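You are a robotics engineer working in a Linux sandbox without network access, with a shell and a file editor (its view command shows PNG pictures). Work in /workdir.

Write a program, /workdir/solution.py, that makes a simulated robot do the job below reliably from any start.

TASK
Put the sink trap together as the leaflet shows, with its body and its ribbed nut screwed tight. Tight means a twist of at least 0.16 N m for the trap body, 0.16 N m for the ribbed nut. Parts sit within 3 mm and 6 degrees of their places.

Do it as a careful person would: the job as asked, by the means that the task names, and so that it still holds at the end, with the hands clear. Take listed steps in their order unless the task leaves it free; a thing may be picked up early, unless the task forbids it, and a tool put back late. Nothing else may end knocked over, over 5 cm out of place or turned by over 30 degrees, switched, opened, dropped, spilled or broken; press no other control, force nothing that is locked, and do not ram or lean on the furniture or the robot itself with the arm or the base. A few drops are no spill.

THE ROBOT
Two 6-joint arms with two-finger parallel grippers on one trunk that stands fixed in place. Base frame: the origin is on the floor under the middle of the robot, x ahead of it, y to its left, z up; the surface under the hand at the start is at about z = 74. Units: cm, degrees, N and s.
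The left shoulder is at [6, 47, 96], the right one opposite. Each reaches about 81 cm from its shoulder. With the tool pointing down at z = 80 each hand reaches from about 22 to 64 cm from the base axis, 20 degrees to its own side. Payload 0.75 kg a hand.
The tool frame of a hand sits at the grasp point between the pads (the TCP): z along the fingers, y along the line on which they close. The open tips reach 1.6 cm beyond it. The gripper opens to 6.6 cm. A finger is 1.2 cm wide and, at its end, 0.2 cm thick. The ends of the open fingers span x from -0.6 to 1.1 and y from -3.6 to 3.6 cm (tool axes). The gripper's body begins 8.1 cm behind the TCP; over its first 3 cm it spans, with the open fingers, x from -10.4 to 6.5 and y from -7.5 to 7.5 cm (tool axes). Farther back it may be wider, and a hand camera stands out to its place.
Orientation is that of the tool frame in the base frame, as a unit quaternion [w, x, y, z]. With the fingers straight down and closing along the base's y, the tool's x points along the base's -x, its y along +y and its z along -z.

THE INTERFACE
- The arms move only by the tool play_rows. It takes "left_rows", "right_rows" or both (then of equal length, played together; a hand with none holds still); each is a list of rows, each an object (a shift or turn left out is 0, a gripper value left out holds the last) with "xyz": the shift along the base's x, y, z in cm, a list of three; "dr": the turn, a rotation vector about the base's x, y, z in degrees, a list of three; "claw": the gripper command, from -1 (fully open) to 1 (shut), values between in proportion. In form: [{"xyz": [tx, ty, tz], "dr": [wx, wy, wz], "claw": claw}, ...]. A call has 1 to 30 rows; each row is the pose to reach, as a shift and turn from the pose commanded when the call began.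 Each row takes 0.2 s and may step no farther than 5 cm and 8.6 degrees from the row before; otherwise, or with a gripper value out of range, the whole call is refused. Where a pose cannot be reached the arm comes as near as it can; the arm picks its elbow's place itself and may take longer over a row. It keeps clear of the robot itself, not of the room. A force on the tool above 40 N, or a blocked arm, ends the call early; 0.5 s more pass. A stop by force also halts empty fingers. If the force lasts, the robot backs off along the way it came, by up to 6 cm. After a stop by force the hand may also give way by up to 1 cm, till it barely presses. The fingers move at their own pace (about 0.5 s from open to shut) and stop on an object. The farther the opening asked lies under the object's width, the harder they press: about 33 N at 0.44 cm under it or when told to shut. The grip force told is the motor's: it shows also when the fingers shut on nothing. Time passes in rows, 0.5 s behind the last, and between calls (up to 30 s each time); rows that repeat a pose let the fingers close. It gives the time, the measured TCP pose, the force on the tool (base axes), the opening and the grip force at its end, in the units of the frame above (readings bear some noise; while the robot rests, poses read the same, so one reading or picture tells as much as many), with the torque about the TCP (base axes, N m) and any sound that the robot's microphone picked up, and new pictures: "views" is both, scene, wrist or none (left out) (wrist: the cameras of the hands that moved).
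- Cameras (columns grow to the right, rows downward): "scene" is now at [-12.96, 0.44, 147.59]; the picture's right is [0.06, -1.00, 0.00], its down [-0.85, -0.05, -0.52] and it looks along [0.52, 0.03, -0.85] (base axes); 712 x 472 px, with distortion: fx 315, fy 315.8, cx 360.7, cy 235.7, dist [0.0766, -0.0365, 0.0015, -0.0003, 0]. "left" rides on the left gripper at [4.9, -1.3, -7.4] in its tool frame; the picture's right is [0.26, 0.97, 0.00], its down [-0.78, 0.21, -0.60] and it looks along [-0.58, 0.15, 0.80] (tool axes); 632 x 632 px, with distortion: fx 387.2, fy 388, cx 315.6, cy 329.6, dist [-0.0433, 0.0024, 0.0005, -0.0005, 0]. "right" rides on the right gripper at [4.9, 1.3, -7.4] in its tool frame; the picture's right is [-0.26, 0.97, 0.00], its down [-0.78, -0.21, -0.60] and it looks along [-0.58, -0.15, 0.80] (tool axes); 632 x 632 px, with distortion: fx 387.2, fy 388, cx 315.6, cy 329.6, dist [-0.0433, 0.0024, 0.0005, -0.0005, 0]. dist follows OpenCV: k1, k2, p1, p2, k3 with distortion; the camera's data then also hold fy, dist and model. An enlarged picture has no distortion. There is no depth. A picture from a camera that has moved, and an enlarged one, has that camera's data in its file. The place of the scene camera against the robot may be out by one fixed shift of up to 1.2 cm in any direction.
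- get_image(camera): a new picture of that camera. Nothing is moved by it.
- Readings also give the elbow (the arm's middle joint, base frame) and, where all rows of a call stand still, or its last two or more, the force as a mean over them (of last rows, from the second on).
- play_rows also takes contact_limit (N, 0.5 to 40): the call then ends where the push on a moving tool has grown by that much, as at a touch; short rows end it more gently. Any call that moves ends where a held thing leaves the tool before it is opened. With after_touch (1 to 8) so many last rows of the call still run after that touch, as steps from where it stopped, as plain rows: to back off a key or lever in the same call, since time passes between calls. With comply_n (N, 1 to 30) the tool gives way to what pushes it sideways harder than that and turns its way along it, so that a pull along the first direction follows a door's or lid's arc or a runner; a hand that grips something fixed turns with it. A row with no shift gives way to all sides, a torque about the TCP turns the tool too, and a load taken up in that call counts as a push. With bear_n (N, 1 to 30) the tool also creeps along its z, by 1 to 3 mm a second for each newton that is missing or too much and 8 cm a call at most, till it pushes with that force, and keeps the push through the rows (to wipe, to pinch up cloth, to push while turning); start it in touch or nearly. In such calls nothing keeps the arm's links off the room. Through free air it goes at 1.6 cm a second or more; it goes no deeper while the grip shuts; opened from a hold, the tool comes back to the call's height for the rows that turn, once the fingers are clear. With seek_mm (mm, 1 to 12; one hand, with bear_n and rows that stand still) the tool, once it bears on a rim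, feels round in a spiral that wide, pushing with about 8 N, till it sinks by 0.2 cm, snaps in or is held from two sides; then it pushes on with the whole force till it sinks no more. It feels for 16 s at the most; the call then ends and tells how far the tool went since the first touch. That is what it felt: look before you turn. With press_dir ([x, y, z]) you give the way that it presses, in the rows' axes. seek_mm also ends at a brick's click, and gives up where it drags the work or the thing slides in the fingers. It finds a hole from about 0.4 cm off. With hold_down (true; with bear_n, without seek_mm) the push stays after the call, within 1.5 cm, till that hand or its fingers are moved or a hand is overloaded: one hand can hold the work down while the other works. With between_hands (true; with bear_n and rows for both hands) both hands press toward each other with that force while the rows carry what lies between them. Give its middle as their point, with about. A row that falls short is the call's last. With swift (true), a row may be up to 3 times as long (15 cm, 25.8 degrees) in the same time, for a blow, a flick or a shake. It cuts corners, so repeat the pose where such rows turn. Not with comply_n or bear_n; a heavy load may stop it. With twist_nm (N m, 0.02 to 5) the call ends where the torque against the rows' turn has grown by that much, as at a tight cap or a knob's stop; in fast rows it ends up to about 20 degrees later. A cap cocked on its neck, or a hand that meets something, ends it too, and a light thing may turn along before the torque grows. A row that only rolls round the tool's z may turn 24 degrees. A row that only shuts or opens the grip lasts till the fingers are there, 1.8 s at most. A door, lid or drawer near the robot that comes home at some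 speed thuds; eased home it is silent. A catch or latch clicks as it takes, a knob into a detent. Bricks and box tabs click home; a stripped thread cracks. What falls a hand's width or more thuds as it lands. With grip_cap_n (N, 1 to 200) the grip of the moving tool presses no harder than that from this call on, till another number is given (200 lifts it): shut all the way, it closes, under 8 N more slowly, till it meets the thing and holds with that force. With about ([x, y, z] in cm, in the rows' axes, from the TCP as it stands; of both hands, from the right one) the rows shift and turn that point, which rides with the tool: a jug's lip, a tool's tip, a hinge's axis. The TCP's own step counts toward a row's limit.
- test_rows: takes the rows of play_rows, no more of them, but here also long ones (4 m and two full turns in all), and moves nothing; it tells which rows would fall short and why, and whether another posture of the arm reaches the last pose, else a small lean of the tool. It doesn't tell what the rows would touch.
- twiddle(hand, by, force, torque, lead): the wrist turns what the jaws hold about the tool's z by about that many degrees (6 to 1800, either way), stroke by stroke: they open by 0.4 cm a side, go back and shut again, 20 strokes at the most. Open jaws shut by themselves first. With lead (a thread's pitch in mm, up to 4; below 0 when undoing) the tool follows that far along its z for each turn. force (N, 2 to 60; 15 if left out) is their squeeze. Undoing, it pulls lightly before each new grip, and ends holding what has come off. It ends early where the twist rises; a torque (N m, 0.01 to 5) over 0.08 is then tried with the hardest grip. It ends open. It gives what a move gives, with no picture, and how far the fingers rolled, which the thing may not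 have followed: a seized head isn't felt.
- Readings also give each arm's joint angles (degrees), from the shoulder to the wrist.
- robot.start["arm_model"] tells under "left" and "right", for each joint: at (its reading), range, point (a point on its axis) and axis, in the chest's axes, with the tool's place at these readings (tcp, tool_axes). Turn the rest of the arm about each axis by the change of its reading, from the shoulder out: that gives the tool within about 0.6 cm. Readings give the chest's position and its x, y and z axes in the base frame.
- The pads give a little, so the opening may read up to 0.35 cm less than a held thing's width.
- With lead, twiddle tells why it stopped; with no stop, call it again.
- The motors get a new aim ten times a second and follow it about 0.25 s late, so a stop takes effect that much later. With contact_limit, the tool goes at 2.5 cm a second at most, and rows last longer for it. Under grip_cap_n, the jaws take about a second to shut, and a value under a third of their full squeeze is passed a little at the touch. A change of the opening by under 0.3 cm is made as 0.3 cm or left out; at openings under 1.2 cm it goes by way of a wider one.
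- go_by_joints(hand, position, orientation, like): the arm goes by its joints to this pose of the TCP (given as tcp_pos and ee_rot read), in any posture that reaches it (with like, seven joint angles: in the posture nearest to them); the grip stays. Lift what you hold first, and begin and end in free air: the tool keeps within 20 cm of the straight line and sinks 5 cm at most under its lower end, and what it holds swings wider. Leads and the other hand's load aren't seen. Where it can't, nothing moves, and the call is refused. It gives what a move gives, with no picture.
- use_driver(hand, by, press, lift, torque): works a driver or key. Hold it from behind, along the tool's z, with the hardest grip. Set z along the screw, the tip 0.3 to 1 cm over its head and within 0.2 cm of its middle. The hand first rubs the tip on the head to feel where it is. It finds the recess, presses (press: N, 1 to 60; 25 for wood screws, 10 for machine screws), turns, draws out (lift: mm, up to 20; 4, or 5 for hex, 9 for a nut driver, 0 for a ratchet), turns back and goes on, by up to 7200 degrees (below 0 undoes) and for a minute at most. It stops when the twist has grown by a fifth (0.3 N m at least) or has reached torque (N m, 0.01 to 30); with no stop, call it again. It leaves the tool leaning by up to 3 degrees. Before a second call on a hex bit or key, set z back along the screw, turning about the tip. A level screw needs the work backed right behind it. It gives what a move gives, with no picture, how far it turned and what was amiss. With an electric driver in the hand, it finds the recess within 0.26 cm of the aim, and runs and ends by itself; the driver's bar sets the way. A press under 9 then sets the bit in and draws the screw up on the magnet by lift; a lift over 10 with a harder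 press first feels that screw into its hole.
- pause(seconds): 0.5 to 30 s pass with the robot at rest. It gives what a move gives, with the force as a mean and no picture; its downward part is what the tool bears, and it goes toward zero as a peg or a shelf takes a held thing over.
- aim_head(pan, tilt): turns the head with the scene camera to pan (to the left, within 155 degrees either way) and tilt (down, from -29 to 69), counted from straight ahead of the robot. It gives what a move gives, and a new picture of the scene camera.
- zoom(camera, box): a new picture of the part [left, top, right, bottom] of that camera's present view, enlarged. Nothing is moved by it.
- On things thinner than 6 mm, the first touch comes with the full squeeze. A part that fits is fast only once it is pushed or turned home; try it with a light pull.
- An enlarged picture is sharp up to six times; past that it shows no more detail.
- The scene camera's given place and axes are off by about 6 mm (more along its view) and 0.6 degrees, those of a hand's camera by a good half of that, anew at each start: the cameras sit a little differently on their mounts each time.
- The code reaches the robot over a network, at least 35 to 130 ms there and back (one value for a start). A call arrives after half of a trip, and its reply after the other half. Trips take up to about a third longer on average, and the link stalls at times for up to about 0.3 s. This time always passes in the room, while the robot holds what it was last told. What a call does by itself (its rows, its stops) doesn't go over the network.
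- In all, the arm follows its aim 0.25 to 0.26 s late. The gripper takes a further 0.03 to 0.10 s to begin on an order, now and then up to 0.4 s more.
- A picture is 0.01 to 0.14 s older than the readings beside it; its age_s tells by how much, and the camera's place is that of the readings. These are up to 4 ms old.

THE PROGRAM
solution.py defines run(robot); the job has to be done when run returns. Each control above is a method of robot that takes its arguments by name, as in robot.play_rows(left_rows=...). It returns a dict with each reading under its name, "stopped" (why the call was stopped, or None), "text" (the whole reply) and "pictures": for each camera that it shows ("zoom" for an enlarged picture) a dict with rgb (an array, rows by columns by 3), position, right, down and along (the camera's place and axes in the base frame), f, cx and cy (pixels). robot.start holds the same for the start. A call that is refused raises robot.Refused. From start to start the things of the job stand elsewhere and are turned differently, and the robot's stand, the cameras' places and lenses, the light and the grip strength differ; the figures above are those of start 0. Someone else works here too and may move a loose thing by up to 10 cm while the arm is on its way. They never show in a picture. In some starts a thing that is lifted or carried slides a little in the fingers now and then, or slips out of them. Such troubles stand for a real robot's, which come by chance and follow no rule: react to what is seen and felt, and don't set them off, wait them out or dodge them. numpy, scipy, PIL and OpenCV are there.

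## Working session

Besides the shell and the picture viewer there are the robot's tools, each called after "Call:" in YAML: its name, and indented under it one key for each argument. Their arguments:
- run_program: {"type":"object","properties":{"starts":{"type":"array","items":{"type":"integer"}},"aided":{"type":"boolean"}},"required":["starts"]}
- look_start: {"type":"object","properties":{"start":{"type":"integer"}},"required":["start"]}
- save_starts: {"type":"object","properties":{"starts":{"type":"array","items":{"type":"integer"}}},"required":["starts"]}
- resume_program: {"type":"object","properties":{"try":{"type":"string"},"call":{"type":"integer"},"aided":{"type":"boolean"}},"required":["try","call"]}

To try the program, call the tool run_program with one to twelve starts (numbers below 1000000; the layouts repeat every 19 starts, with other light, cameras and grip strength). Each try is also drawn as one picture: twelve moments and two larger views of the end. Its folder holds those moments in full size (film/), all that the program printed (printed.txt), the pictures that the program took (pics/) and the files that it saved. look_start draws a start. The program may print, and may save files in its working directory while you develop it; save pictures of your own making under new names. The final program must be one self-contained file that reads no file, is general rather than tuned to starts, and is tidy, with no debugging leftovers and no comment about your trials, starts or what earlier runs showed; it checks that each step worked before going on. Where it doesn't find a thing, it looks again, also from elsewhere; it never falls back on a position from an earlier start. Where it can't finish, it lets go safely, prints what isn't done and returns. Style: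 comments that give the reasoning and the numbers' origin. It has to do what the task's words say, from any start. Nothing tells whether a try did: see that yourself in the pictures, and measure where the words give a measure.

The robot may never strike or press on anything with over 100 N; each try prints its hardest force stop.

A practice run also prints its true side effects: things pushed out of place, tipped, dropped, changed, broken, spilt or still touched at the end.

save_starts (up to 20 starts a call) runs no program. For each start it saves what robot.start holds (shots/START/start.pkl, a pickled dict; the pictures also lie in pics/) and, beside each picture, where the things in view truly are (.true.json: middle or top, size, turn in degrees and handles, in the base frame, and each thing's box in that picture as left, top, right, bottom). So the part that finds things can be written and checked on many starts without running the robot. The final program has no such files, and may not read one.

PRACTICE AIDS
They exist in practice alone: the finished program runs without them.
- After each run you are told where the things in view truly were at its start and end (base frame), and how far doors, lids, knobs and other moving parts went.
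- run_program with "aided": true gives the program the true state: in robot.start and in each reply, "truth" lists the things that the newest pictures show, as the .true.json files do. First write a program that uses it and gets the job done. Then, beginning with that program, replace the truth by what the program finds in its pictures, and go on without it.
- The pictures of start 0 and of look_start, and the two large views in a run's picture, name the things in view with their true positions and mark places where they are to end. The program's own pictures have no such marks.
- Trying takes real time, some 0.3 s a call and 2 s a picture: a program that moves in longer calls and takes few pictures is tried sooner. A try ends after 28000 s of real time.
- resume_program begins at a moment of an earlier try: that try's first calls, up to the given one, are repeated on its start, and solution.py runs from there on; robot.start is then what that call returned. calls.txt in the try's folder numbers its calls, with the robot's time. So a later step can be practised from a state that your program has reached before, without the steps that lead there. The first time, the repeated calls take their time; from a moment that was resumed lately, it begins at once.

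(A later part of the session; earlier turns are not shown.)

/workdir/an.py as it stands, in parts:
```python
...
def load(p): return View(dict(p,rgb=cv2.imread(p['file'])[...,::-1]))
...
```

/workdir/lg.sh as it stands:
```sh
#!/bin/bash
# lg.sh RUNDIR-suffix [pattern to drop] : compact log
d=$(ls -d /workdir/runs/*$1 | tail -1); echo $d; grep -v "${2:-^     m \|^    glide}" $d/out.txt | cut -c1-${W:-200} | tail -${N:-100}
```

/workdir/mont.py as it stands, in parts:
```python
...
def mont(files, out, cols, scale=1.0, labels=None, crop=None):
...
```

```bash
cd /workdir; for s in 2 7; do N=90 W=190 ./lg.sh 046_start$s | head -75; done
```

```text
/workdir/runs/046_start2
== fit the seal (again)  t 252.1 n 164 (call 164)
  inspect 175 seal True False [-0.83 -0.11  4.96] lean 38.2 seal[30.5, -4.2] t39 z77.2 bowl[31.4, -3.8] t0 z74.8
  inspect 177 basket True True [ 0.24 -0.05  0.38] lean 1.5 bask[31.5, -3.8] t0 z75.2 bowl[31.4, -3.8] t0 z74.8
  pick seal right cost 2.4 slant 10 q [  67.   29.  104.  -43.   35. -133.] -> [62. 33. 89.  1. 49. -4.] [31.54 -3.54 81.09] seal[30.5, -4.2] t39 z77.2
  held 194 0.3 lean 36.6 seal[30.5, -4.3] t37 z82.2
   aim 200 [0.01 0.1  8.76] lean 0.5 seal[31.3, -3.9] t1 z83.5 bowl[31.4, -4.0] t0 z74.8
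   aim 203 [ 0.12 -0.02  8.3 ] lean 9.4 seal[31.5, -3.9] t9 z82.4 bowl[31.4, -4.0] t0 z74.8
   aim 215 [-0.02  0.03  5.48] lean 4.3 seal[31.1, -3.8] t4 z80.0 bowl[31.1, -3.9] t0 z74.8
  inspect 219 seal True False [-0.8   0.63  4.83] lean 43.7 seal[30.2, -3.6] t44 z77.0 bowl[31.3, -4.1] t0 z74.8
  TROUBLE 219 the seal isn't in its place
== fit the seal (again)  t 377.5 n 226 (call 226)
  inspect 238 seal True False [-0.82  0.6   4.84] lean 43.7 seal[30.2, -3.6] t44 z77.0 bowl[31.3, -4.1] t0 z74.8
  inspect 240 basket True False [ 0.24 -0.11  0.38] lean 1.5 bask[31.4, -4.2] t0 z75.2 bowl[31.3, -4.1] t0 z74.8
  TROUBLE 243 there is no way to move the basket
== fit the basket (again)  t 453.3 n 246 (call 246)
  inspect 256 basket True True [-0.01  0.03  0.39] lean 1.6 bask[31.4, -4.2] t0 z75.2 bowl[31.3, -4.1] t0 z74.8
  pick seal right cost 7.3 slant -0 q [ 76.  49.  71. -45.  75. 147.] -> [63. 39. 77.  0. 64.  1.] [31.4  -3.72 81.11] seal[30.2, -3.6] t44 z77.0
  held 274 0.24 lean 44.3 seal[30.3, -3.7] t44 z82.3
   aim 280 [-0.18 -0.03  8.84] lean 0.5 seal[31.3, -4.1] t1 z83.6 bowl[31.4, -3.9] t0 z74.8
   aim 283 [ 0.05 -0.14  8.16] lean 9.1 seal[31.5, -4.0] t9 z82.3 bowl[31.4, -3.9] t0 z74.8
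   aim 293 [0.11 0.1  5.57] lean 1.9 seal[31.1, -3.6] t2 z80.2 bowl[31.1, -3.7] t0 z74.8
  inspect 297 seal True True [ 0.02 -0.05  4.2 ] lean 0.0 seal[31.1, -3.8] t0 z79.0 bowl[31.1, -3.7] t0 z74.8
== fit the body  t 552.1 n 298 (call 298)
  pick body left cost 4.7 slant 55 q [-15.  38.  97. -53.  28. -94.] -> [-46.  51.  59. -55.  83. 110.] [31.23 -3.4  80.34] body[56.4, 21.6] t90 z73.7
  held 322 3.87 lean 90.4 body[56.4, 21.6] t91 z75.6
   aim 329 [-0.21 -0.07  8.51] lean 0.7 body[31.5, -4.8] t0 z83.3 bowl[31.1, -3.7] t0 z74.8
   aim 335 [-0.07  0.05  5.85] lean 0.5 body[31.7, -4.8] t0 z80.6 bowl[31.1, -3.7] t0 z74.8
  inspect 341 body True True [-0.01  0.02  5.53] lean 0.5 body[31.8, -4.9] t0 z80.3 bowl[31.1, -3.6] t0 z74.8
== screw the body tight  t 633.1 n 342 (call 342)
  inspect 357 body True True [0.05 0.03 5.49] lean 0.3 body[31.8, -4.9] t0 z80.3 bowl[31.1, -3.6] t0 z74.8
  stroke 372 1 0.00 -150:0.02/6 -150:-0.03/21 -90:0.01/19 -30:0.02/20 30:0.04/20 90:0.02/19 150:-0.01/20 150:0.00/5 150:-0.02/1
  inspect 375 body True True [ 0.   -0.    5.27] lean 0.4 body[32.4, -3.8] t0 z80.1 bowl[31.0, -3.8] t0 z74.8
  stroke 392 1 0.00 -150:0.00/7 -150:-0.02/19 -90:-0.01/20 -30:-0.01/23 30:0.04/19 90:0.01/26 150:0.00/22 150:0.03/2 150:0.00/5
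  inspect 395 body True True [-0.    0.01  5.02] lean 0.4 body[31.6, -2.7] t0 z79.8 bowl[30.9, -3.9] t0 z74.8
  stroke 412 1 0.00 -150:-0.04/9 -150:-0.09/26 -90:-0.02/21 -30:-0.02/23 30:0.02/21 90:0.05/22 150:0.02/25 150:0.02/2 150:-0.01/1
  inspect 415 body True True [-0.    0.02  4.76] lean 0.3 body[30.1, -2.8] t0 z79.6 bowl[30.8, -4.0] t0 z74.8
  stroke 436 1 0.33 -150:0.01/10 -150:-0.12/19 -90:0.02/21 -30:0.03/23 30:0.02/19 89:0.20/22 90:-0.08/1 89:-0.03/26 94:0.22/19 100:0.29/17 106:0.32/20 112:0.34/18 112:-0.09/2 112:-0.07/3
  inspect 439 body True True [ 0.01 -0.02  4.58] lean 0.2 body[29.7, -5.6] t0 z79.4 bowl[30.6, -4.5] t0 z74.8
== fit the pipe  t 835.9 n 443 (call 443)
  pick pipe right cost 0.5 slant 35 q [43. 54. 59. -7. 33. 12.] -> [ 60.  13. 110.  -2.  22.   3.] [30.74 -4.16 85.27] pipe[56.2, -3.0] t0 z74.8
  held 465 3.09 lean 0.4 pipe[56.1, -3.0] t1 z76.5
   aim 470 [-0.02 -0.23 10.  ] lean 0.3 pipe[30.8, -4.5] t0 z89.4 body[29.7, -5.6] t0 z79.4
   aim 476 [-0.06 -0.02  8.36] lean 0.2 pipe[30.6, -4.5] t0 z87.7 body[29.7, -5.6] t0 z79.4
  inspect 488 pipe True True [-0.04  0.01  5.78] lean 0.2 pipe[30.7, -4.5] t0 z85.2 body[29.7, -5.6] t0 z79.4
== fit the washer  t 908.2 n 489 (call 489)
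  pick washer right cost 0.4 slant 10 q [ 43.  22. 122.  -4.  27.   5.] -> [62. 22. 79.  0. 69. -2.] [30.75 -4.15 94.47] wash[34.5, -23.5] t0 z75.6
  held 507 0.3 lean 1.7 wash[34.5, -23.5] t2 z77.6
   aim 511 [ 0.05 -0.14 10.32] lean 0.2 wash[30.8, -4.5] t0 z95.5 pipe[30.7, -4.5] t0 z85.2
   aim 514 [ 0.06 -0.22 11.1 ] lean 14.2 wash[30.9, -4.6] t14 z95.6 pipe[30.7, -4.5] t0 z85.2
   aim 524 [-0.01  0.41  8.18] lean 5.2 wash[30.3, -4.2] t2 z93.3 pipe[30.4, -4.3] t3 z85.1
  inspect 528 washer True True [-0.03  0.04  2.22] lean 0.2 wash[30.6, -4.4] t0 z87.4 pipe[30.7, -4.5] t0 z85.2
== fit the nut  t 969.2 n 529 (call 529)
  pick nut right cost 0.8 slant 25 q [ 19.  40.  92. -13.  71. 156.] -> [ 60.  18. 102.   2.  35.  -4.] [30.76 -4.12 87.18] nut[43.8, -38.8] t0 z74.8
  held 549 4.9 lean 1.1 nut[43.9, -38.7] t0 z76.9
   aim 554 [-0.33  0.19 10.47] lean 0.3 nut[30.3, -4.6] t2 z95.7 pipe[30.7, -4.5] t0 z85.2
   aim 560 [0.11 0.01 6.96] lean 0.6 nut[30.7, -4.3] t2 z92.0 pipe[30.7, -4.5] t0 z85.2
  inspect 575 nut True True [-0.01 -0.02  1.96] lean 0.6 nut[30.6, -4.6] t0 z87.1 pipe[30.6, -4.6] t0 z85.2
== screw the nut tight  t 1046.5 n 576 (call 576)
  inspect 589 nut True True [-0.01  0.    1.95] lean 1.0 nut[30.6, -4.6] t0 z87.1 pipe[30.6, -4.6] t0 z85.2
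  stroke 603 1 0.00 -150:-0.05/5 -150:-0.12/24 -90:0.01/23 -30:0.02/20 30:0.01/23 90:-0.01/20 150:0.01/20 150:0.02/3 150:-0.00/2
  inspect 606 nut True True [-0.03 -0.02  1.67] lean 0.9 nut[30.5, -4.7] t0 z86.9 pipe[30.5, -4.7] t0 z85.2
  stroke 623 1 0.00 -150:-0.01/6 -150:-0.07/23 -90:-0.03/18 -30:-0.02/17 30:0.01/19 90:0.03/18 150:0.08/20 150:-0.02/5 150:0.00/4
  inspect 626 nut True True [-0.02  0.01  1.46] lean 1.0 nut[30.5, -5.1] t0 z86.6 pipe[30.5, -5.1] t0 z85.2
  stroke 643 1 0.00 -150:0.02/9 -150:-0.08/22 -90:0.02/23 -30:0.03/21 30:-0.01/23 90:0.02/21 150:0.01/19 150:0.05/3 150:-0.01/3
  inspect 646 nut True True [-0.03  0.02  1.21] lean 1.2 nut[30.5, -5.2] t0 z86.4 pipe[30.5, -5.2] t0 z85.2
  stroke 667 1 0.40 -150:0.07/7 -150:-0.01/28 -90:-0.04/22 -30:0.00/22 29:0.07/23 89:0.27/23 89:-0.03/1 89:-0.10/21 93:0.38/25 99:0.42/23 99:-0.07/5 99:-0.03/5
  inspect 670 nut True True [0.03 0.02 1.04] lean 0.9 nut[30.2, -5.4] t0 z86.2 pipe[30.2, -5.4] t0 z85.2
== fit the socket  t 1243.0 n 674 (call 674)
  pick socket right cost 0.6 slant 25 q [  6.  34.  98. -13.  71. 156.] -> [59. 11. 98.  3. 47. -8.] [30.38 -5.01 91.94] sock[42.4, -47.5] t0 z74.8
  held 694 5.38 lean 0.2 sock[42.5, -47.5] t0 z76.8
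   aim 699 [-0.23  0.13 10.66] lean 0.4 sock[29.9, -5.5] t0 z95.8 pipe[30.2, -5.4] t0 z85.2
   aim 706 [-0.04  0.02  8.7 ] lean 0.2 sock[30.1, -5.4] t0 z93.9 pipe[30.2, -5.4] t0 z85.2
  inspect 717 socket True True [-0.    0.02  6.71] lean 0.1 sock[30.2, -5.4] t0 z91.9 pipe[30.2, -5.4] t0 z85.2
== fit the grid  t 1318.4 n 718 (call 718)
/workdir/runs/046_start7
== stand the bowl  t 2.3 n 2 (call 2)
  search 11 bowl[43.07  2.23] l0 bask[43.52 32.29] l0 seal[30.29 17.25] l0 body[47.82 38.35] l89 pipe[32.19  7.16] l0 wash[ 30.5  -12.72] l3 nut[ 30.94 -38.76] l1 sock[42.3  -6.93] l0 grid[ 
  board [37.5  2. ] boar[38.0, 1.5] t0 z74.0? [-0.23 -0.07 -0.46  1.63  2.2  -1.41] [-0.17  0.48 -0.89  0.78  1.09 -1.32]
  errors bow[-0.3  0.2] bas[-0.2  0.6] sea[-0.6  0.2] pip[-0.4  0.2] was[-0.4  0. ] nut[-0.2 -0.3] soc[-0.3  0.1] gri[-0.2 -0. ] sto[-0.3 -0.1]
== stand the bowl  t 65.2 n 35 (call 35)
  pick bowl right cost 2.2 slant 25 q [54. 47. 74. -2. 35.  5.] -> [ 70.  55.  57. -11.  91. 156.] [25.7  -2.97 74.8 ] bowl[42.0, 1.5] t0 z74.8?
  held 54 5.67 lean 0.6 bowl[41.8, 1.5] t0 z76.5
== stand the bowl  t 116.8 n 67 (call 67)
== fit the basket  t 127.1 n 74 (call 74)
  pick basket left cost 0.8 slant 25 q [ -28.   35.   90.   11.   78. -158.] -> [-69.  32.  94.  -0.  29.   0.] [25.66 -3.01 75.15] bask[42.5, 31.5] t0 z74.8
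  held 91 0.86 lean 0.1 bask[42.6, 31.5] t1 z76.7
   aim 96 [-0.26 -0.39  7.44] lean 0.4 bask[25.7, -3.2] t1 z82.1 bowl[26.1, -3.3] t0 z74.8
   aim 102 [-0.22 -0.1   5.74] lean 0.5 bask[26.0, -3.1] t1 z80.5 bowl[26.1, -3.3] t0 z74.8
  inspect 116 basket True True [-0.02  0.04  0.42] lean 1.2 bask[26.1, -3.2] t0 z75.2 bowl[26.1, -3.3] t0 z74.8
== fit the seal  t 195.1 n 117 (call 117)
  pick seal left cost 0.4 slant 10 q [-49.  23. 121.   1.  26.  -2.] -> [-66.  39.  77.   1.  54.  -3.] [25.87 -3.29 81.09] seal[29.5, 16.5] t0 z75.6
  held 136 0.29 lean 2.3 seal[29.6, 16.5] t2 z77.5
   aim 140 [ 0.11 -0.11  9.16] lean 0.7 seal[26.1, -3.4] t0 z83.9 bowl[26.1, -3.3] t0 z74.8
   aim 143 [ 0.01 -0.13  8.29] lean 9.0 seal[26.0, -3.3] t9 z82.4 bowl[26.1, -3.3] t0 z74.8
   aim 155 [-0.11  0.09  5.44] lean 4.2 seal[26.5, -3.0] t4 z79.9 bowl[26.4, -3.1] t1 z74.8
  inspect 159 seal True False [0.17 0.11 6.15] lean 39.5 seal[26.8, -3.3] t31 z79.8 bowl[26.9, -3.2] t3 z74.8
  TROUBLE 159 the seal isn't in its place
== fit the seal (again)  t 276.1 n 166 (call 166)
  inspect 177 seal True False [ 0.46 -0.13  5.01] lean 29.4 seal[26.4, -3.9] t29 z77.9 bowl[26.8, -3.3] t0 z74.8
  inspect 179 basket True True [-0.12  0.06  0.29] lean 2.0 bask[26.7, -3.3] t0 z75.2 bowl[26.8, -3.3] t0 z74.8
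  pick seal right cost 1.8 slant 10 q [  68.   27.  103.   -0.   29. -137.] -> [62. 30. 94. -0. 46.  0.] [26.57 -3.32 81.09] seal[26.4, -3.9] t29 z77.9
  held 196 0.27 lean 28.2 seal[26.3, -4.0] t29 z82.2
   aim 201 [-0.36  0.47  8.85] lean 0.6 seal[26.9, -3.5] t1 z83.6 bowl[27.5, -3.3] t0 z74.8
   aim 204 [0.03 0.32 8.18] lean 9.3 seal[27.2, -3.2] t9 z82.3 bowl[27.5, -3.3] t0 z74.8
   aim 215 [-0.02 -0.03  5.42] lean 4.7 seal[27.7, -3.6] t5 z79.9 bowl[27.7, -3.6] t0 z74.8
  inspect 219 seal False False [-0.17 -0.24  5.08] lean 7.9 seal[27.7, -3.6] t29 z80.2 bowl[27.7, -3.6] t6 z74.7
  TROUBLE 219 the seal isn't in its place
== fit the seal (again)  t 400.4 n 226 (call 226)
  search 232 **seal
  inspect 237 seal True False [ 0.06 -0.52  4.86] lean 24.7 seal[27.2, -3.1] t21 z78.8 bowl[27.5, -3.5] t0 z74.8
  inspect 239 basket True True [0.04 0.06 0.15] lean 1.3 bask[27.5, -3.5] t0 z75.2 bowl[27.5, -3.5] t0 z74.8
  TROUBLE 242 there is no way to move the seal
== fit the seal (again)  t 450.8 n 245 (call 245)
  inspect 254 seal True False [ 0.17 -0.24  4.91] lean 24.5 seal[27.2, -3.1] t21 z78.8 bowl[27.5, -3.5] t0 z74.8
  inspect 256 basket True False [0.09 0.11 0.09] lean 2.0 bask[27.5, -3.5] t0 z75.2 bowl[27.5, -3.5] t0 z74.8
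  TROUBLE 259 there is no way to move the basket
== fit the basket (again)  t 514.0 n 262 (call 262)
  inspect 272 basket True True [-0.03 -0.02  0.37] lean 0.7 bask[27.5, -3.5] t0 z75.2 bowl[27.5, -3.5] t0 z74.8
  pick seal right cost 6.0 slant 10 q [ 75.  39.  84. -30.  71.  91.] -> [61. 30. 94. -1. 46.  5.] [27.22 -3.37 81.06] seal[27.2, -3.1] t21 z78.8
  held 288 0.25 lean 19.7 seal[27.1, -3.2] t20 z83.1
   aim 292 [0.31 0.11 9.23] lean 0.8 seal[27.5, -3.2] t1 z83.9 bowl[27.5, -3.5] t0 z74.8
   aim 295 [0.04 0.12 8.37] lean 9.4 seal[27.4, -3.4] t9 z82.5 bowl[27.5, -3.5] t0 z74.8
   aim 307 [-0.06 -0.11  5.54] lean 2.9 seal[27.8, -3.8] t2 z80.2 bowl[27.7, -3.7] t0 z74.8
  inspect 311 seal True False [0.01 0.01 4.93] lean 14.7 seal[27.5, -3.7] t15 z78.9 bowl[27.5, -3.6] t0 z74.8
  TROUBLE 311 the seal isn't in its place
== fit the seal (again)  t 619.3 n 318 (call 318)
  inspect 329 seal True False [-0.06 -0.07  4.87] lean 14.1 seal[27.5, -3.7] t15 z78.9 bowl[27.5, -3.6] t0 z74.8
  inspect 331 basket True True [-0.05 -0.05  0.33] lean 1.4 bask[27.4, -3.6] t0 z75.2 bowl[27.5, -3.6] t0 z74.8
  TROUBLE 334 there is no way to move the seal
== fit the seal (again)  t 667.6 n 337 (call 337)
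  inspect 346 seal True False [-0.02 -0.03  4.87] lean 13.9 seal[27.5, -3.7] t15 z78.9 bowl[27.5, -3.6] t0 z74.8
  inspect 348 basket True True [-0.04  0.04  0.27] lean 1.0 bask[27.4, -3.6] t0 z75.2 bowl[27.5, -3.6] t0 z74.8
  TROUBLE 351 there is no way to move the seal
== fit the seal (again)  t 705.9 n 354 (call 354)
  inspect 363 seal True False [-0.05 -0.08  4.87] lean 13.9 seal[27.5, -3.7] t15 z78.9 bowl[27.5, -3.6] t0 z74.8
  inspect 365 basket True True [-0.04 -0.05  0.33] lean 1.2 bask[27.4, -3.6] t0 z75.2 bowl[27.5, -3.6] t0 z74.8
  TROUBLE 368 there is no way to move the seal
== fit the seal (again)  t 744.1 n 371 (call 371)
  inspect 380 seal True False [-0.04 -0.06  4.87] lean 14.0 seal[27.5, -3.7] t15 z78.9 bowl[27.5, -3.6] t0 z74.8
  inspect 382 basket True True [-0.04  0.06  0.31] lean 1.2 bask[27.4, -3.6] t0 z75.2 bowl[27.5, -3.6] t0 z74.8
  TROUBLE 385 there is no way to move the seal
```

```bash
cd /workdir; grep -n "seal" runs/046_start2/out.txt | grep -v "^.*  m " | head -12 | cut -c1-220; ls runs/046_start2/pics | head -120 | tr '\n' ' '; cat mont.py; for s in 3 4 5 8; do echo; grep -A9 "pick seal" runs/046_start$s/out.txt | head -0; grep -v "^     m " runs/046_start$s/out.txt | grep -A8 "pick seal" | head -10 | cut -c1-260; done
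```

```text
2:  search 11 bowl[49.03 -8.97] l0 bask[41.67 22.42] l0 seal[36.69  5.93] l1 body[61.46 18.52] l91 pipe[58.61 -3.48] l0 wash[ 36.91 -24.27] l2 nut[ 46.15 -39.47] l0 sock[ 44.6  -48.17] l0 grid[ 58.13 -39.54] l0 stop[ 37.
114:== fit the seal  t 182.8 n 119 (call 119)
124:  pick seal left cost 0.4 slant 10 q [-58.  37.  93.   0.  40.  -1.] -> [-66.  44.  67.  -1.  59.   7.] [31.56 -3.73 81.08] seal[34.5, 6.5] t0 z75.6
129:  held 136 0.26 lean 1.7 seal[34.5, 6.5] t1 z77.7
134:   aim 140 [-0.12 -0.08  8.86] lean 0.4 seal[31.3, -4.0] t0 z83.6 bowl[31.4, -4.0] t0 z74.8
139:   aim 143 [0.03 0.14 7.96] lean 9.5 seal[31.6, -4.0] t10 z82.1 bowl[31.4, -4.0] t0 z74.8
145:   aim 153 [-0.04 -0.16  5.39] lean 5.2 seal[31.1, -4.2] t4 z80.0 bowl[31.2, -4.2] t1 z74.8
152:  inspect 157 seal True False [-0.71 -0.08  4.94] lean 37.6 seal[30.5, -4.2] t39 z77.2 bowl[31.4, -3.8] t0 z74.8
153:  TROUBLE 157 the seal isn't in its place
154:== fit the seal (again)  t 252.1 n 164 (call 164)
169:  inspect 175 seal True False [-0.83 -0.11  4.96] lean 38.2 seal[30.5, -4.2] t39 z77.2 bowl[31.4, -3.8] t0 z74.8
175:  pick seal right cost 2.4 slant 10 q [  67.   29.  104.  -43.   35. -133.] -> [62. 33. 89.  1. 49. -4.] [31.54 -3.54 81.09] seal[30.5, -4.2] t39 z77.2
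000_left.json 000_left.png 000_right.json 000_right.png 000_scene.json 000_scene.png 001_scene.json 001_scene.png 008_scene.json 008_scene.png 009_zoom.json 009_zoom.png 010_zoom.json 010_zoom.png 011_zoom.json 011_zoom.png 012_zoom.json 012_zoom.png 015_left.json 015_left.png 017_left.json 017_left.png 020_left.json 020_left.png 022_left.json 022_left.png 026_right.json 026_right.png 028_right.json 028_right.png 031_right.json 031_right.png 033_right.json 033_right.png 036_scene.json 036_scene.png 037_zoom.json 037_zoom.png 038_zoom.json 038_zoom.png 039_zoom.json 039_zoom.png 040_zoom.json 040_zoom.png 042_zoom.json 042_zoom.png 043_zoom.json 043_zoom.png 044_zoom.json 044_zoom.png 045_zoom.json 045_zoom.png 049_zoom.json 049_zoom.png 051_zoom.json 051_zoom.png 063_zoom.json 063_zoom.png 066_zoom.json 066_zoom.png 079_right.json 079_right.png 084_zoom.json 084_zoom.png 085_zoom.json 085_zoom.png 086_zoom.json 086_zoom.png 087_zoom.json 087_zoom.png 089_zoom.json 089_zoom.png 090_zoom.json 090_zoom.png 091_zoom.json 091_zoom.png 092_zoom.json 092_zoom.png 097_zoom.json 097_zoom.png 099_zoom.json 099_zoom.png 108_zoom.json 108_zoom.png 113_zoom.json 113_zoom.png 114_zoom.json 114_zoom.png 120_zoom.json 120_zoom.png 121_zoom.json 121_zoom.png 136_zoom.json 136_zoom.png 137_zoom.json 137_zoom.png 142_zoom.json 142_zoom.png 143_zoom.json 143_zoom.png 144_zoom.json 144_zoom.png 145_zoom.json 145_zoom.png 149_zoom.json 149_zoom.png 151_zoom.json 151_zoom.png 157_zoom.json 157_zoom.png 161_zoom.json 161_zoom.png 162_zoom.json 162_zoom.png 164_zoom.json 164_zoom.png 165_zoom.json 165_zoom.png 175_zoom.json 175_zoom.png import cv2, numpy as np, sys
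def mont(files, out, cols, scale=1.0, labels=None, crop=None):
    ims=[]
    for i,f in enumerate(files):
        im=cv2.imread(f) if isinstance(f,str) else f.copy()
        if crop: im=im[crop[1]:crop[3],crop[0]:crop[2]].copy()
        if scale!=1: im=cv2.resize(im,None,fx=scale,fy=scale,interpolation=cv2.INTER_AREA if scale<1 else cv2.INTER_CUBIC)
        t=labels[i] if labels else (f.split('/')[-1][:-4] if isinstance(f,str) else str(i))
        cv2.putText(im,str(t),(3,14),0,0.5,(0,255,255),1)
        ims.append(im)
    H=max(i.shape[0] for i in ims); W=max(i.shape[1] for i in ims)
    rows=(len(ims)+cols-1)//cols
    M=np.zeros((rows*H,cols*W,3),np.uint8)
    for k,im in enumerate(ims):
        M[k//cols*H:k//cols*H+im.shape[0],k%cols*W:k%cols*W+im.shape[1]]=im
    cv2.imwrite(out,M)
if __name__=='__main__':
    mont(sys.argv[4:],sys.argv[1],int(sys.argv[2]),float(sys.argv[3]))

  pick seal right cost 1.0 slant 20 q [64. 54. 63.  1. 44. -4.] -> [50. 37. 84.  2. 40. -4.] [43.9  -6.21 81.11] seal[34.5, 6.5] t0 z75.6
    glide 135 False 10,3,-102(|2) 6,2,-82(-30|3) 6,3,-46(7|3) 3,3,-27(13|3) 1,4,-15(26|6) -6,2,-14(40|6) -11,2,-14(54|7) -16,3,-12(65|9)
  held 138 0.27 lean 3.0 seal[34.6, 6.8] t3 z77.4
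   aim 142 [-0.22  0.29  8.99] lean 0.6 seal[43.0, -6.7] t1 z83.9 bowl[43.5, -6.7] t0 z74.8
   aim 145 [ 0.11 -0.14  8.15] lean 9.4 seal[43.6, -6.8] t10 z82.5 bowl[43.5, -6.7] t0 z74.8
    glide 150 True 10,7,-121(|4) 7,11,-56(-25|3) 5,-5,-34(-23|4) 1,-6,-27(-5|3) 1,-4,1(-7|3)
   aim 156 [0.01 0.17 5.56] lean 2.0 seal[43.1, -6.6] t1 z80.4 bowl[43.4, -6.7] t0 z74.8
  inspect 160 seal True True [-0.05  0.07  4.29] lean 1.6 seal[43.2, -6.7] t18 z78.8 bowl[43.4, -6.7] t0 z74.8
== fit the body  t 262.0 n 161 (call 161)

  pick seal left cost 1.2 slant 20 q [-40.  40.  90.  -9.  68. 157.] -> [-57.  54.  50.  -0.  56.   1.] [43.05 -5.01 81.12] seal[34.5, 16.5] t0 z75.6
    glide 161 True -12,7,-131(|4) -19,2,-82(-5|4) -20,-1,-55(1|4) -20,-1,-29(20|4) -17,-2,-5(21|4)
  held 164 0.26 lean 2.2 seal[34.7, 16.5] t2 z77.5
   aim 170 [0.13 0.17 9.03] lean 1.0 seal[43.1, -4.4] t0 z83.8 bowl[42.9, -4.3] t0 z74.8
   aim 173 [-0.08  0.18  8.19] lean 8.9 seal[43.0, -4.2] t9 z82.4 bowl[42.9, -4.3] t0 z74.8
    glide 177 True -2,5,-117(|3) 6,3,-73(-10|3) 13,4,-26(-27|3) 12,4,-3(-26|3)
   aim 184 [ 0.03 -0.04  5.45] lean 4.4 seal[42.7, -4.7] t4 z80.0 bowl[42.7, -4.6] t0 z74.8
  inspect 188 seal True False [0.47 0.05 6.11] lean 39.7 seal[42.5, -4.5] t28 z80.1 bowl[42.5, -4.5] t7 z74.7
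  TROUBLE 188 the seal isn't in its place

  pick seal left cost 0.4 slant 10 q [-55.  32. 103.   2.  34.  -6.] -> [-64.  37.  81.  -0.  52.   2.] [31.67  0.94 81.1 ] seal[34.5, 11.5] t0 z75.6
    glide 162 True -24,9,-131(|2) -21,2,-85(-11|3) -16,-3,-53(-9|3) -18,-2,-19(-18|3) -18,-1,-11(-7|3) -18,-2,-8(1|7)
  held 165 0.33 lean 6.5 seal[34.8, 11.4] t7 z77.5
   aim 170 [-0.55 -0.15  8.67] lean 17.3 seal[31.0, 1.0] t17 z82.3 bowl[31.3, 0.6] t0 z74.8
   aim 173 [0.23 0.06 8.34] lean 9.1 seal[31.5, 0.5] t9 z82.5 bowl[31.3, 0.6] t0 z74.8
    glide 178 True -4,1,-126(|3) -4,-3,-81(0|4) -4,-5,-53(4|4) -1,-4,-22(-2|4) -1,-4,-5(3|3)
   aim 184 [-0.05 -0.1   5.44] lean 1.2 seal[30.9, 0.6] t0 z80.2 bowl[31.0, 0.6] t0 z74.8
  inspect 188 seal True True [ 0.01 -0.11  4.29] lean 1.0 seal[31.4, 0.7] t13 z78.9 bowl[31.4, 0.8] t0 z74.8
== fit the body  t 292.1 n 189 (call 189)

  pick seal left cost 0.4 slant 10 q [-53.  41.  84.  -1.  43.   1.] -> [-61.  48.  60.  -1.  62.   8.] [36.13 -3.3  81.08] seal[39.5, 6.5] t0 z75.6
    glide 134 True -13,19,-128(|3) 5,-8,-77(-11|2) 13,-7,-35(-22|3) 8,-7,-18(-14|4) 14,-6,5(-19|7)
  held 137 0.24 lean 1.2 seal[39.4, 6.4] t1 z77.7
   aim 142 [0.04 0.22 8.6 ] lean 1.7 seal[36.3, -3.2] t1 z83.4 bowl[36.1, -3.1] t0 z74.8
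   aim 145 [0.01 0.15 8.26] lean 8.7 seal[36.2, -3.1] t9 z82.4 bowl[36.1, -3.1] t0 z74.8
    glide 150 True 5,-3,-117(|3) -0,-3,-79(-5|3) -5,-1,-49(-3|3) -3,-3,-25(-2|4) 1,3,33(-35|2)
   aim 156 [-0.02 -0.21  5.31] lean 7.3 seal[35.6, -3.4] t6 z79.8 bowl[35.7, -3.3] t2 z74.7
  inspect 160 seal True False [ 0.25 -0.11  6.29] lean 40.9 seal[35.6, -3.4] t29 z80.1 bowl[35.7, -3.4] t7 z74.7
  TROUBLE 160 the seal isn't in its place
```

```bash
cd /workdir; ls runs/046_start2/pics/*.png | sed -n 58,80p | xargs -n1 basename | tr '\n' ' '; sed -n 150,200p runs/046_start2/calls.txt | cut -c1-110
```

```text
164_zoom.png 165_zoom.png 175_zoom.png 176_zoom.png 180_zoom.png 181_zoom.png 192_zoom.png 193_zoom.png 194_zoom.png 195_zoom.png 200_zoom.png 201_zoom.png 202_zoom.png 203_zoom.png 212_zoom.png 214_zoom.png 223_zoom.png 229_zoom.png 230_zoom.png 232_zoom.png 233_zoom.png 245_zoom.png 246_zoom.png 150 231.8 s play_rows
151 236.7 s play_rows
152 236.8 s zoom
153 236.8 s zoom
154 238.7 s play_rows
155 240.4 s play_rows
156 240.5 s zoom
157 240.5 s zoom
158 244.6 s go_by_joints
159 246.0 s play_rows
160 247.6 s play_rows
161 248.3 s go_by_joints
162 249.5 s play_rows
163 251.0 s play_rows
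164 252.1 s pause
165 257.7 s play_rows
166 261.4 s play_rows
167 261.5 s zoom
168 261.6 s zoom
169 261.6 s zoom
170 261.7 s zoom
171 268.0 s play_rows
172 274.6 s play_rows
173 276.0 s play_rows
174 276.0 s zoom
175 276.1 s zoom
176 279.5 s zoom
177 279.6 s zoom
178 285.7 s play_rows
179 292.4 s play_rows
180 293.7 s play_rows
181 295.3 s play_rows
182 301.9 s play_rows
183 307.9 s play_rows
184 307.9 s zoom
185 310.9 s play_rows
186 310.9 s zoom
187 312.4 s play_rows
188 313.8 s play_rows
189 315.1 s play_rows
190 316.5 s play_rows
191 317.8 s play_rows
192 319.2 s play_rows
193 321.6 s play_rows
194 321.6 s zoom
195 328.4 s play_rows
196 331.9 s play_rows
197 338.5 s play_rows
198 340.7 s play_rows
199 340.7 s zoom
200 340.8 s zoom
```

```bash
cd /workdir; cat > pm.py <<'E'
# pm.py RUN a b [cols scale] : montage of the pictures of calls a..b
import sys,glob,pickle,os
from mont import mont
d=sorted(glob.glob('runs/*'+sys.argv[1]))[-1]
log=pickle.load(open(d+'/log.pkl','rb'))
fs=sorted(glob.glob(d+'/pics/*.png'),key=lambda f:int(os.path.basename(f).split('_')[0]))
fs=[f for f in fs if not os.path.basename(f).startswith('000_')]
calls=[i for i,(n,k,c) in enumerate(log) if i and c['pictures']]
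fs=fs[-len(calls):]
off=int(os.environ.get('OFF',0))
want=[]
for a in sys.argv[2].split(','):
    lo,hi=(a.split('-')*2)[:2]; want+=list(range(int(lo),int(hi)+1))
sel=[(i+off,f) for i,f in zip(calls,fs) if i+off in want]
print(len(calls),len(fs),[(i,os.path.basename(f)) for i,f in sel])
mont([f for _,f in sel],'v/m.png',int(sys.argv[3]) if len(sys.argv)>3 else 4,float(sys.argv[4]) if len(sys.argv)>4 else 0.55,labels=[i for i,_ in sel])
E
python3 pm.py 046_start2 142-157 3 0.7
```

```text
236 236 [(142, '164_zoom.png'), (143, '165_zoom.png'), (152, '175_zoom.png'), (153, '176_zoom.png'), (156, '180_zoom.png'), (157, '181_zoom.png')]
```

View /workdir/v/m.png

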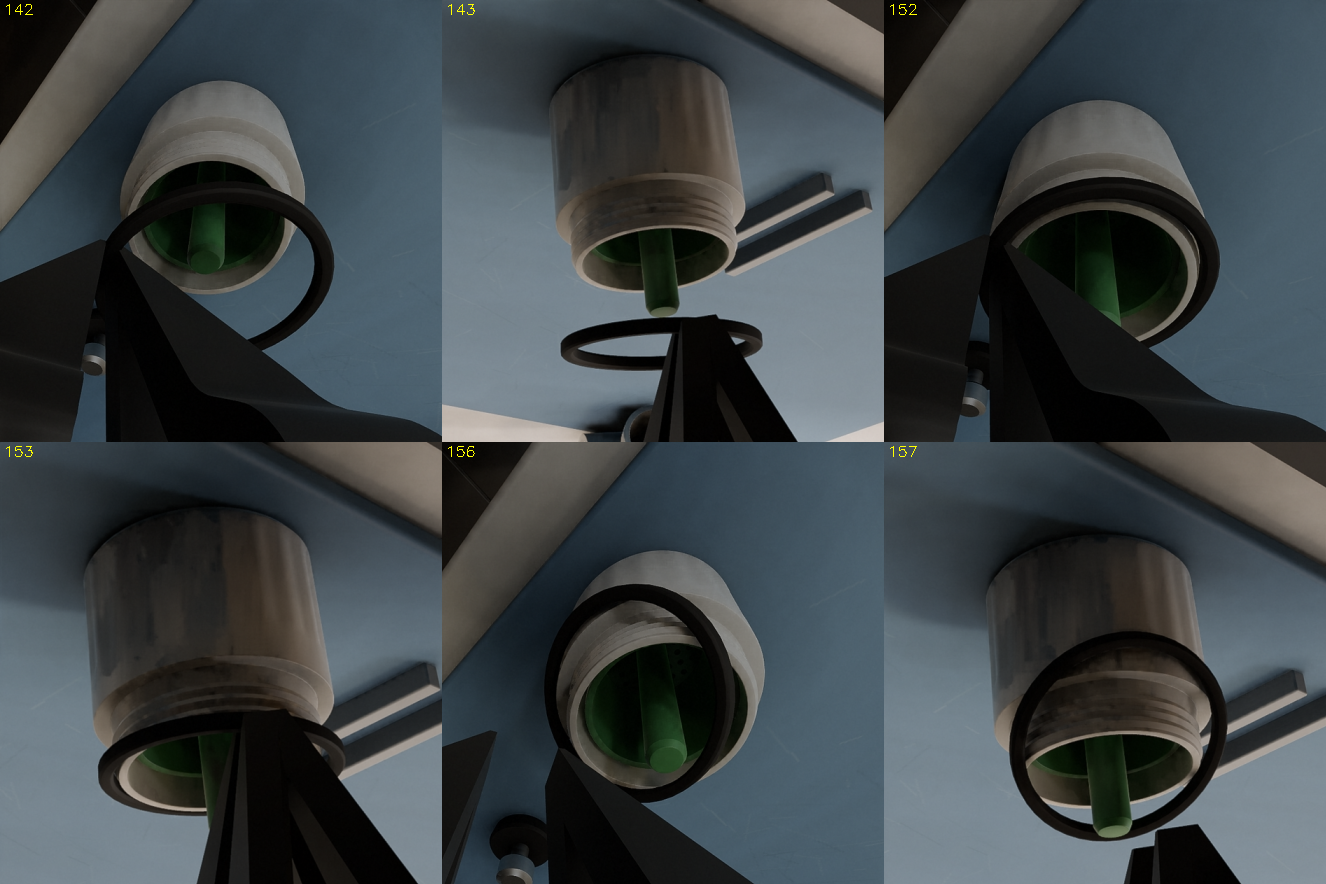

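```bash
cd /workdir; python3 pm.py 046_start4 183-188 4 0.55; cp v/m.png v/a.png; python3 pm.py 046_start7 154-159 4 0.55; cp v/m.png v/b.png;  python3 pm.py 046_start8 155-160 4 0.55; python3 mont.py v/c.png 1 1 v/a.png v/b.png v/m.png
```

```text
170 170 [(183, '212_zoom.png'), (184, '213_zoom.png'), (187, '217_zoom.png'), (188, '218_zoom.png')]
144 144 [(154, '180_zoom.png'), (155, '181_zoom.png'), (158, '184_zoom.png'), (159, '186_zoom.png')]
231 231 [(155, '181_zoom.png'), (156, '182_zoom.png'), (159, '185_zoom.png'), (160, '186_zoom.png')]
```

View /workdir/v/c.png

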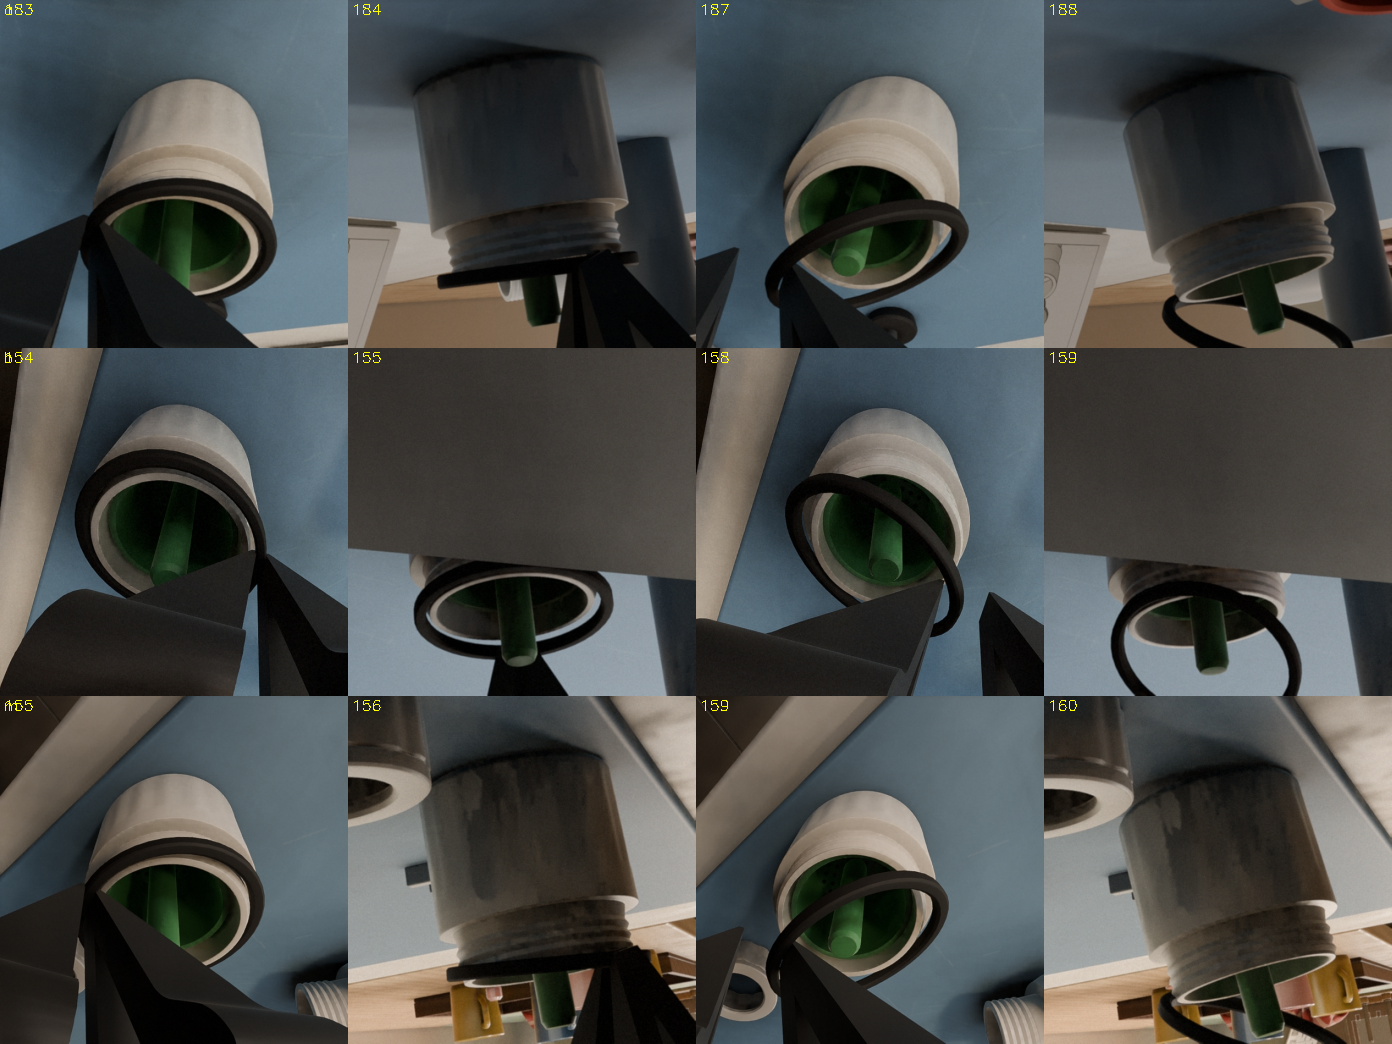

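```bash
cd /workdir; grep -v "^     m " runs/046_start5/out.txt | grep -A40 "== fit the washer" | grep -v "^    glide" | head -48 | cut -c1-200; python3 pm.py 046_start3 155-160 4 0.55; cp v/m.png v/a.png; python3 pm.py 046_start5 183-188 4 0.55; cp v/m.png v/b.png;  python3 pm.py 046_start7 306-311 4 0.55; python3 mont.py v/c.png 1 1 v/a.png v/b.png v/m.png
```

```text
== fit the washer  t 660.2 n 388 (call 388)
  pick washer right cost 0.5 slant 10 q [ 47.  26. 116.  -1.  28.  -5.] -> [64. 34. 59.  1. 77. -3.] [31.35  2.06 94.37] wash[34.5, -18.5] t0 z75.6
  held 406 0.3 lean 3.9 wash[34.4, -18.4] t4 z77.5
   aim 410 [-0.08 -0.03 10.27] lean 1.2 wash[30.8, 1.9] t1 z95.4 pipe[30.8, 2.0] t0 z85.2
   aim 413 [ 0.   -0.31 11.05] lean 14.2 wash[31.1, 1.9] t15 z95.5 pipe[30.8, 2.0] t0 z85.2
   aim 423 [-0.05  0.1   8.2 ] lean 3.6 wash[30.7, 2.1] t3 z93.2 pipe[30.7, 2.1] t1 z85.2
  inspect 427 washer True False [0.02 0.01 7.69] lean 7.8 wash[30.8, 2.0] t8 z92.5 pipe[30.8, 2.0] t0 z85.2
  TROUBLE 427 the washer isn't in its place
== fit the washer (again)  t 734.1 n 434 (call 434)
  inspect 445 washer True False [0.04 0.02 8.33] lean 7.1 wash[30.8, 2.0] t8 z92.5 pipe[30.8, 2.0] t0 z85.2
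  inspect 447 pipe True False [-0.01  0.01  6.2 ] lean 0.5 pipe[30.8, 2.0] t0 z85.2 body[32.0, 1.3] t0 z79.4
  TROUBLE 450 there is no way to move the pipe
== fit the pipe (again)  t 806.2 n 453 (call 453)
  inspect 462 pipe True True [0.01 0.01 5.8 ] lean 0.1 pipe[30.8, 2.0] t0 z85.2 body[32.0, 1.3] t0 z79.4
  pick washer left cost 0.3 slant 10 q [-59.  31.  66.   1.  81. -21.] -> [-59.  26.  72.  -0.  71.   0.] [31.33  2.12 94.38] wash[30.8, 2.0] t8 z92.5
  TROUBLE 477 the washer isn't seen in the fingers
  !! 480 play_rows stopped in row 24 (left hand): the held thing left the tool; the commanded pose is now the measured one
== fit the washer (again)  t 870.0 n 487 (call 487)
  search 492 **washer
  inspect 497 washer True False [-0.04  0.01  1.87] lean 1.7 wash[30.8, 2.3] t0 z87.4 pipe[41.7, 16.0] t90 z74.6
  inspect 499 pipe False False [0.  0.  6.8] lean 0.0 pipe[41.7, 16.0] t90 z74.6 body[32.0, 1.3] t0 z79.4
  search 505 **pipe
  search 508 pipe[ 20.52 -40.49] l24
  pick pipe right cost 6.0 slant -25 q [-10.  16. 142.  23.  58. -25.] -> [ 60.  25.  87.  10.  44. 158.] [31.13  1.78 85.2 ] pipe[41.7, 16.0] t90 z74.6
  TROUBLE 512 the pipe isn't where it was
== fit the pipe (again)  t 982.6 n 517 (call 517)
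  search 522 pipe[44.12 19.97] l90
  pick pipe left cost 4.9 slant -55 q [ -54.   51.   72.   32.   77. -131.] -> [-42.  48.  61. -51.  94. -64.] [31.32  2.1  85.2 ] pipe[41.7, 16.0] t90 z74.6
  held 542 3.07 lean 89.7 pipe[41.8, 15.9] t90 z79.5
   aim 548 [-0.27 -0.2   9.73] lean 0.1 pipe[30.5, 2.0] t179 z89.1 body[32.0, 1.3] t0 z79.4
   aim 555 [ 0.08 -0.12  8.46] lean 1.4 pipe[30.8, 1.9] t179 z87.9 body[32.0, 1.2] t0 z79.4
   aim 563 [ 0.14 -0.1   8.53] lean 0.8 pipe[30.8, 1.8] t179 z87.9 body[32.0, 1.2] t0 z79.4
   aim 571 [ 0.04 -0.14  8.43] lean 0.6 pipe[30.7, 1.9] t180 z87.9 body[32.0, 1.2] t0 z79.4
   aim 580 [-0.06 -0.11  8.44] lean 0.8 pipe[30.7, 2.0] t179 z87.8 body[31.9, 1.2] t0 z79.4
   aim 588 [-0.02 -0.19  8.42] lean 1.1 pipe[30.6, 1.9] t179 z87.8 body[31.9, 1.2] t0 z79.4
   aim 597 [ 0.   -0.11  8.45] lean 1.5 pipe[30.6, 2.0] t178 z87.8 body[31.9, 1.2] t0 z79.4
   aim 603 [-0.01 -0.21  9.09] lean 0.7 pipe[30.6, 1.8] t179 z88.5 body[31.9, 1.2] t0 z79.4
  !! 607 play_rows heard: thud
   aim 612 [0.09 0.13 8.17] lean 0.6 pipe[30.8, 2.0] t179 z87.6 body[31.9, 1.3] t0 z79.4
  inspect 624 pipe True True [0.04 0.01 5.74] lean 0.1 pipe[30.7, 2.0] t180 z85.2 body[31.9, 1.3] t0 z79.4
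== fit the washer  t 1147.0 n 625 (call 625)
  TROUBLE 633 there is no way to move the washer
== fit the washer (again)  t 1166.2 n 636 (call 636)
  inspect 645 washer False False [-0.02 -0.04  8.55] lean 2.4 wash[30.2, 7.8] t180 z74.8 pipe[30.7, 2.0] t180 z85.2
  inspect 647 pipe True True [0.01 0.02 5.79] lean 0.0 pipe[30.7, 2.0] t180 z85.2 body[31.9, 1.3] t0 z79.4
  search 652 **washer **grid
  search 655 **washer grid[ 53.4  -33.74] l0
  search 659 **washer
185 185 [(155, '180_zoom.png'), (156, '181_zoom.png'), (159, '184_zoom.png'), (160, '185_zoom.png')]
236 236 [(183, '211_zoom.png'), (184, '212_zoom.png'), (187, '215_zoom.png'), (188, '216_zoom.png')]
144 144 [(306, '347_zoom.png'), (307, '348_zoom.png'), (310, '351_zoom.png'), (311, '352_zoom.png')]
```

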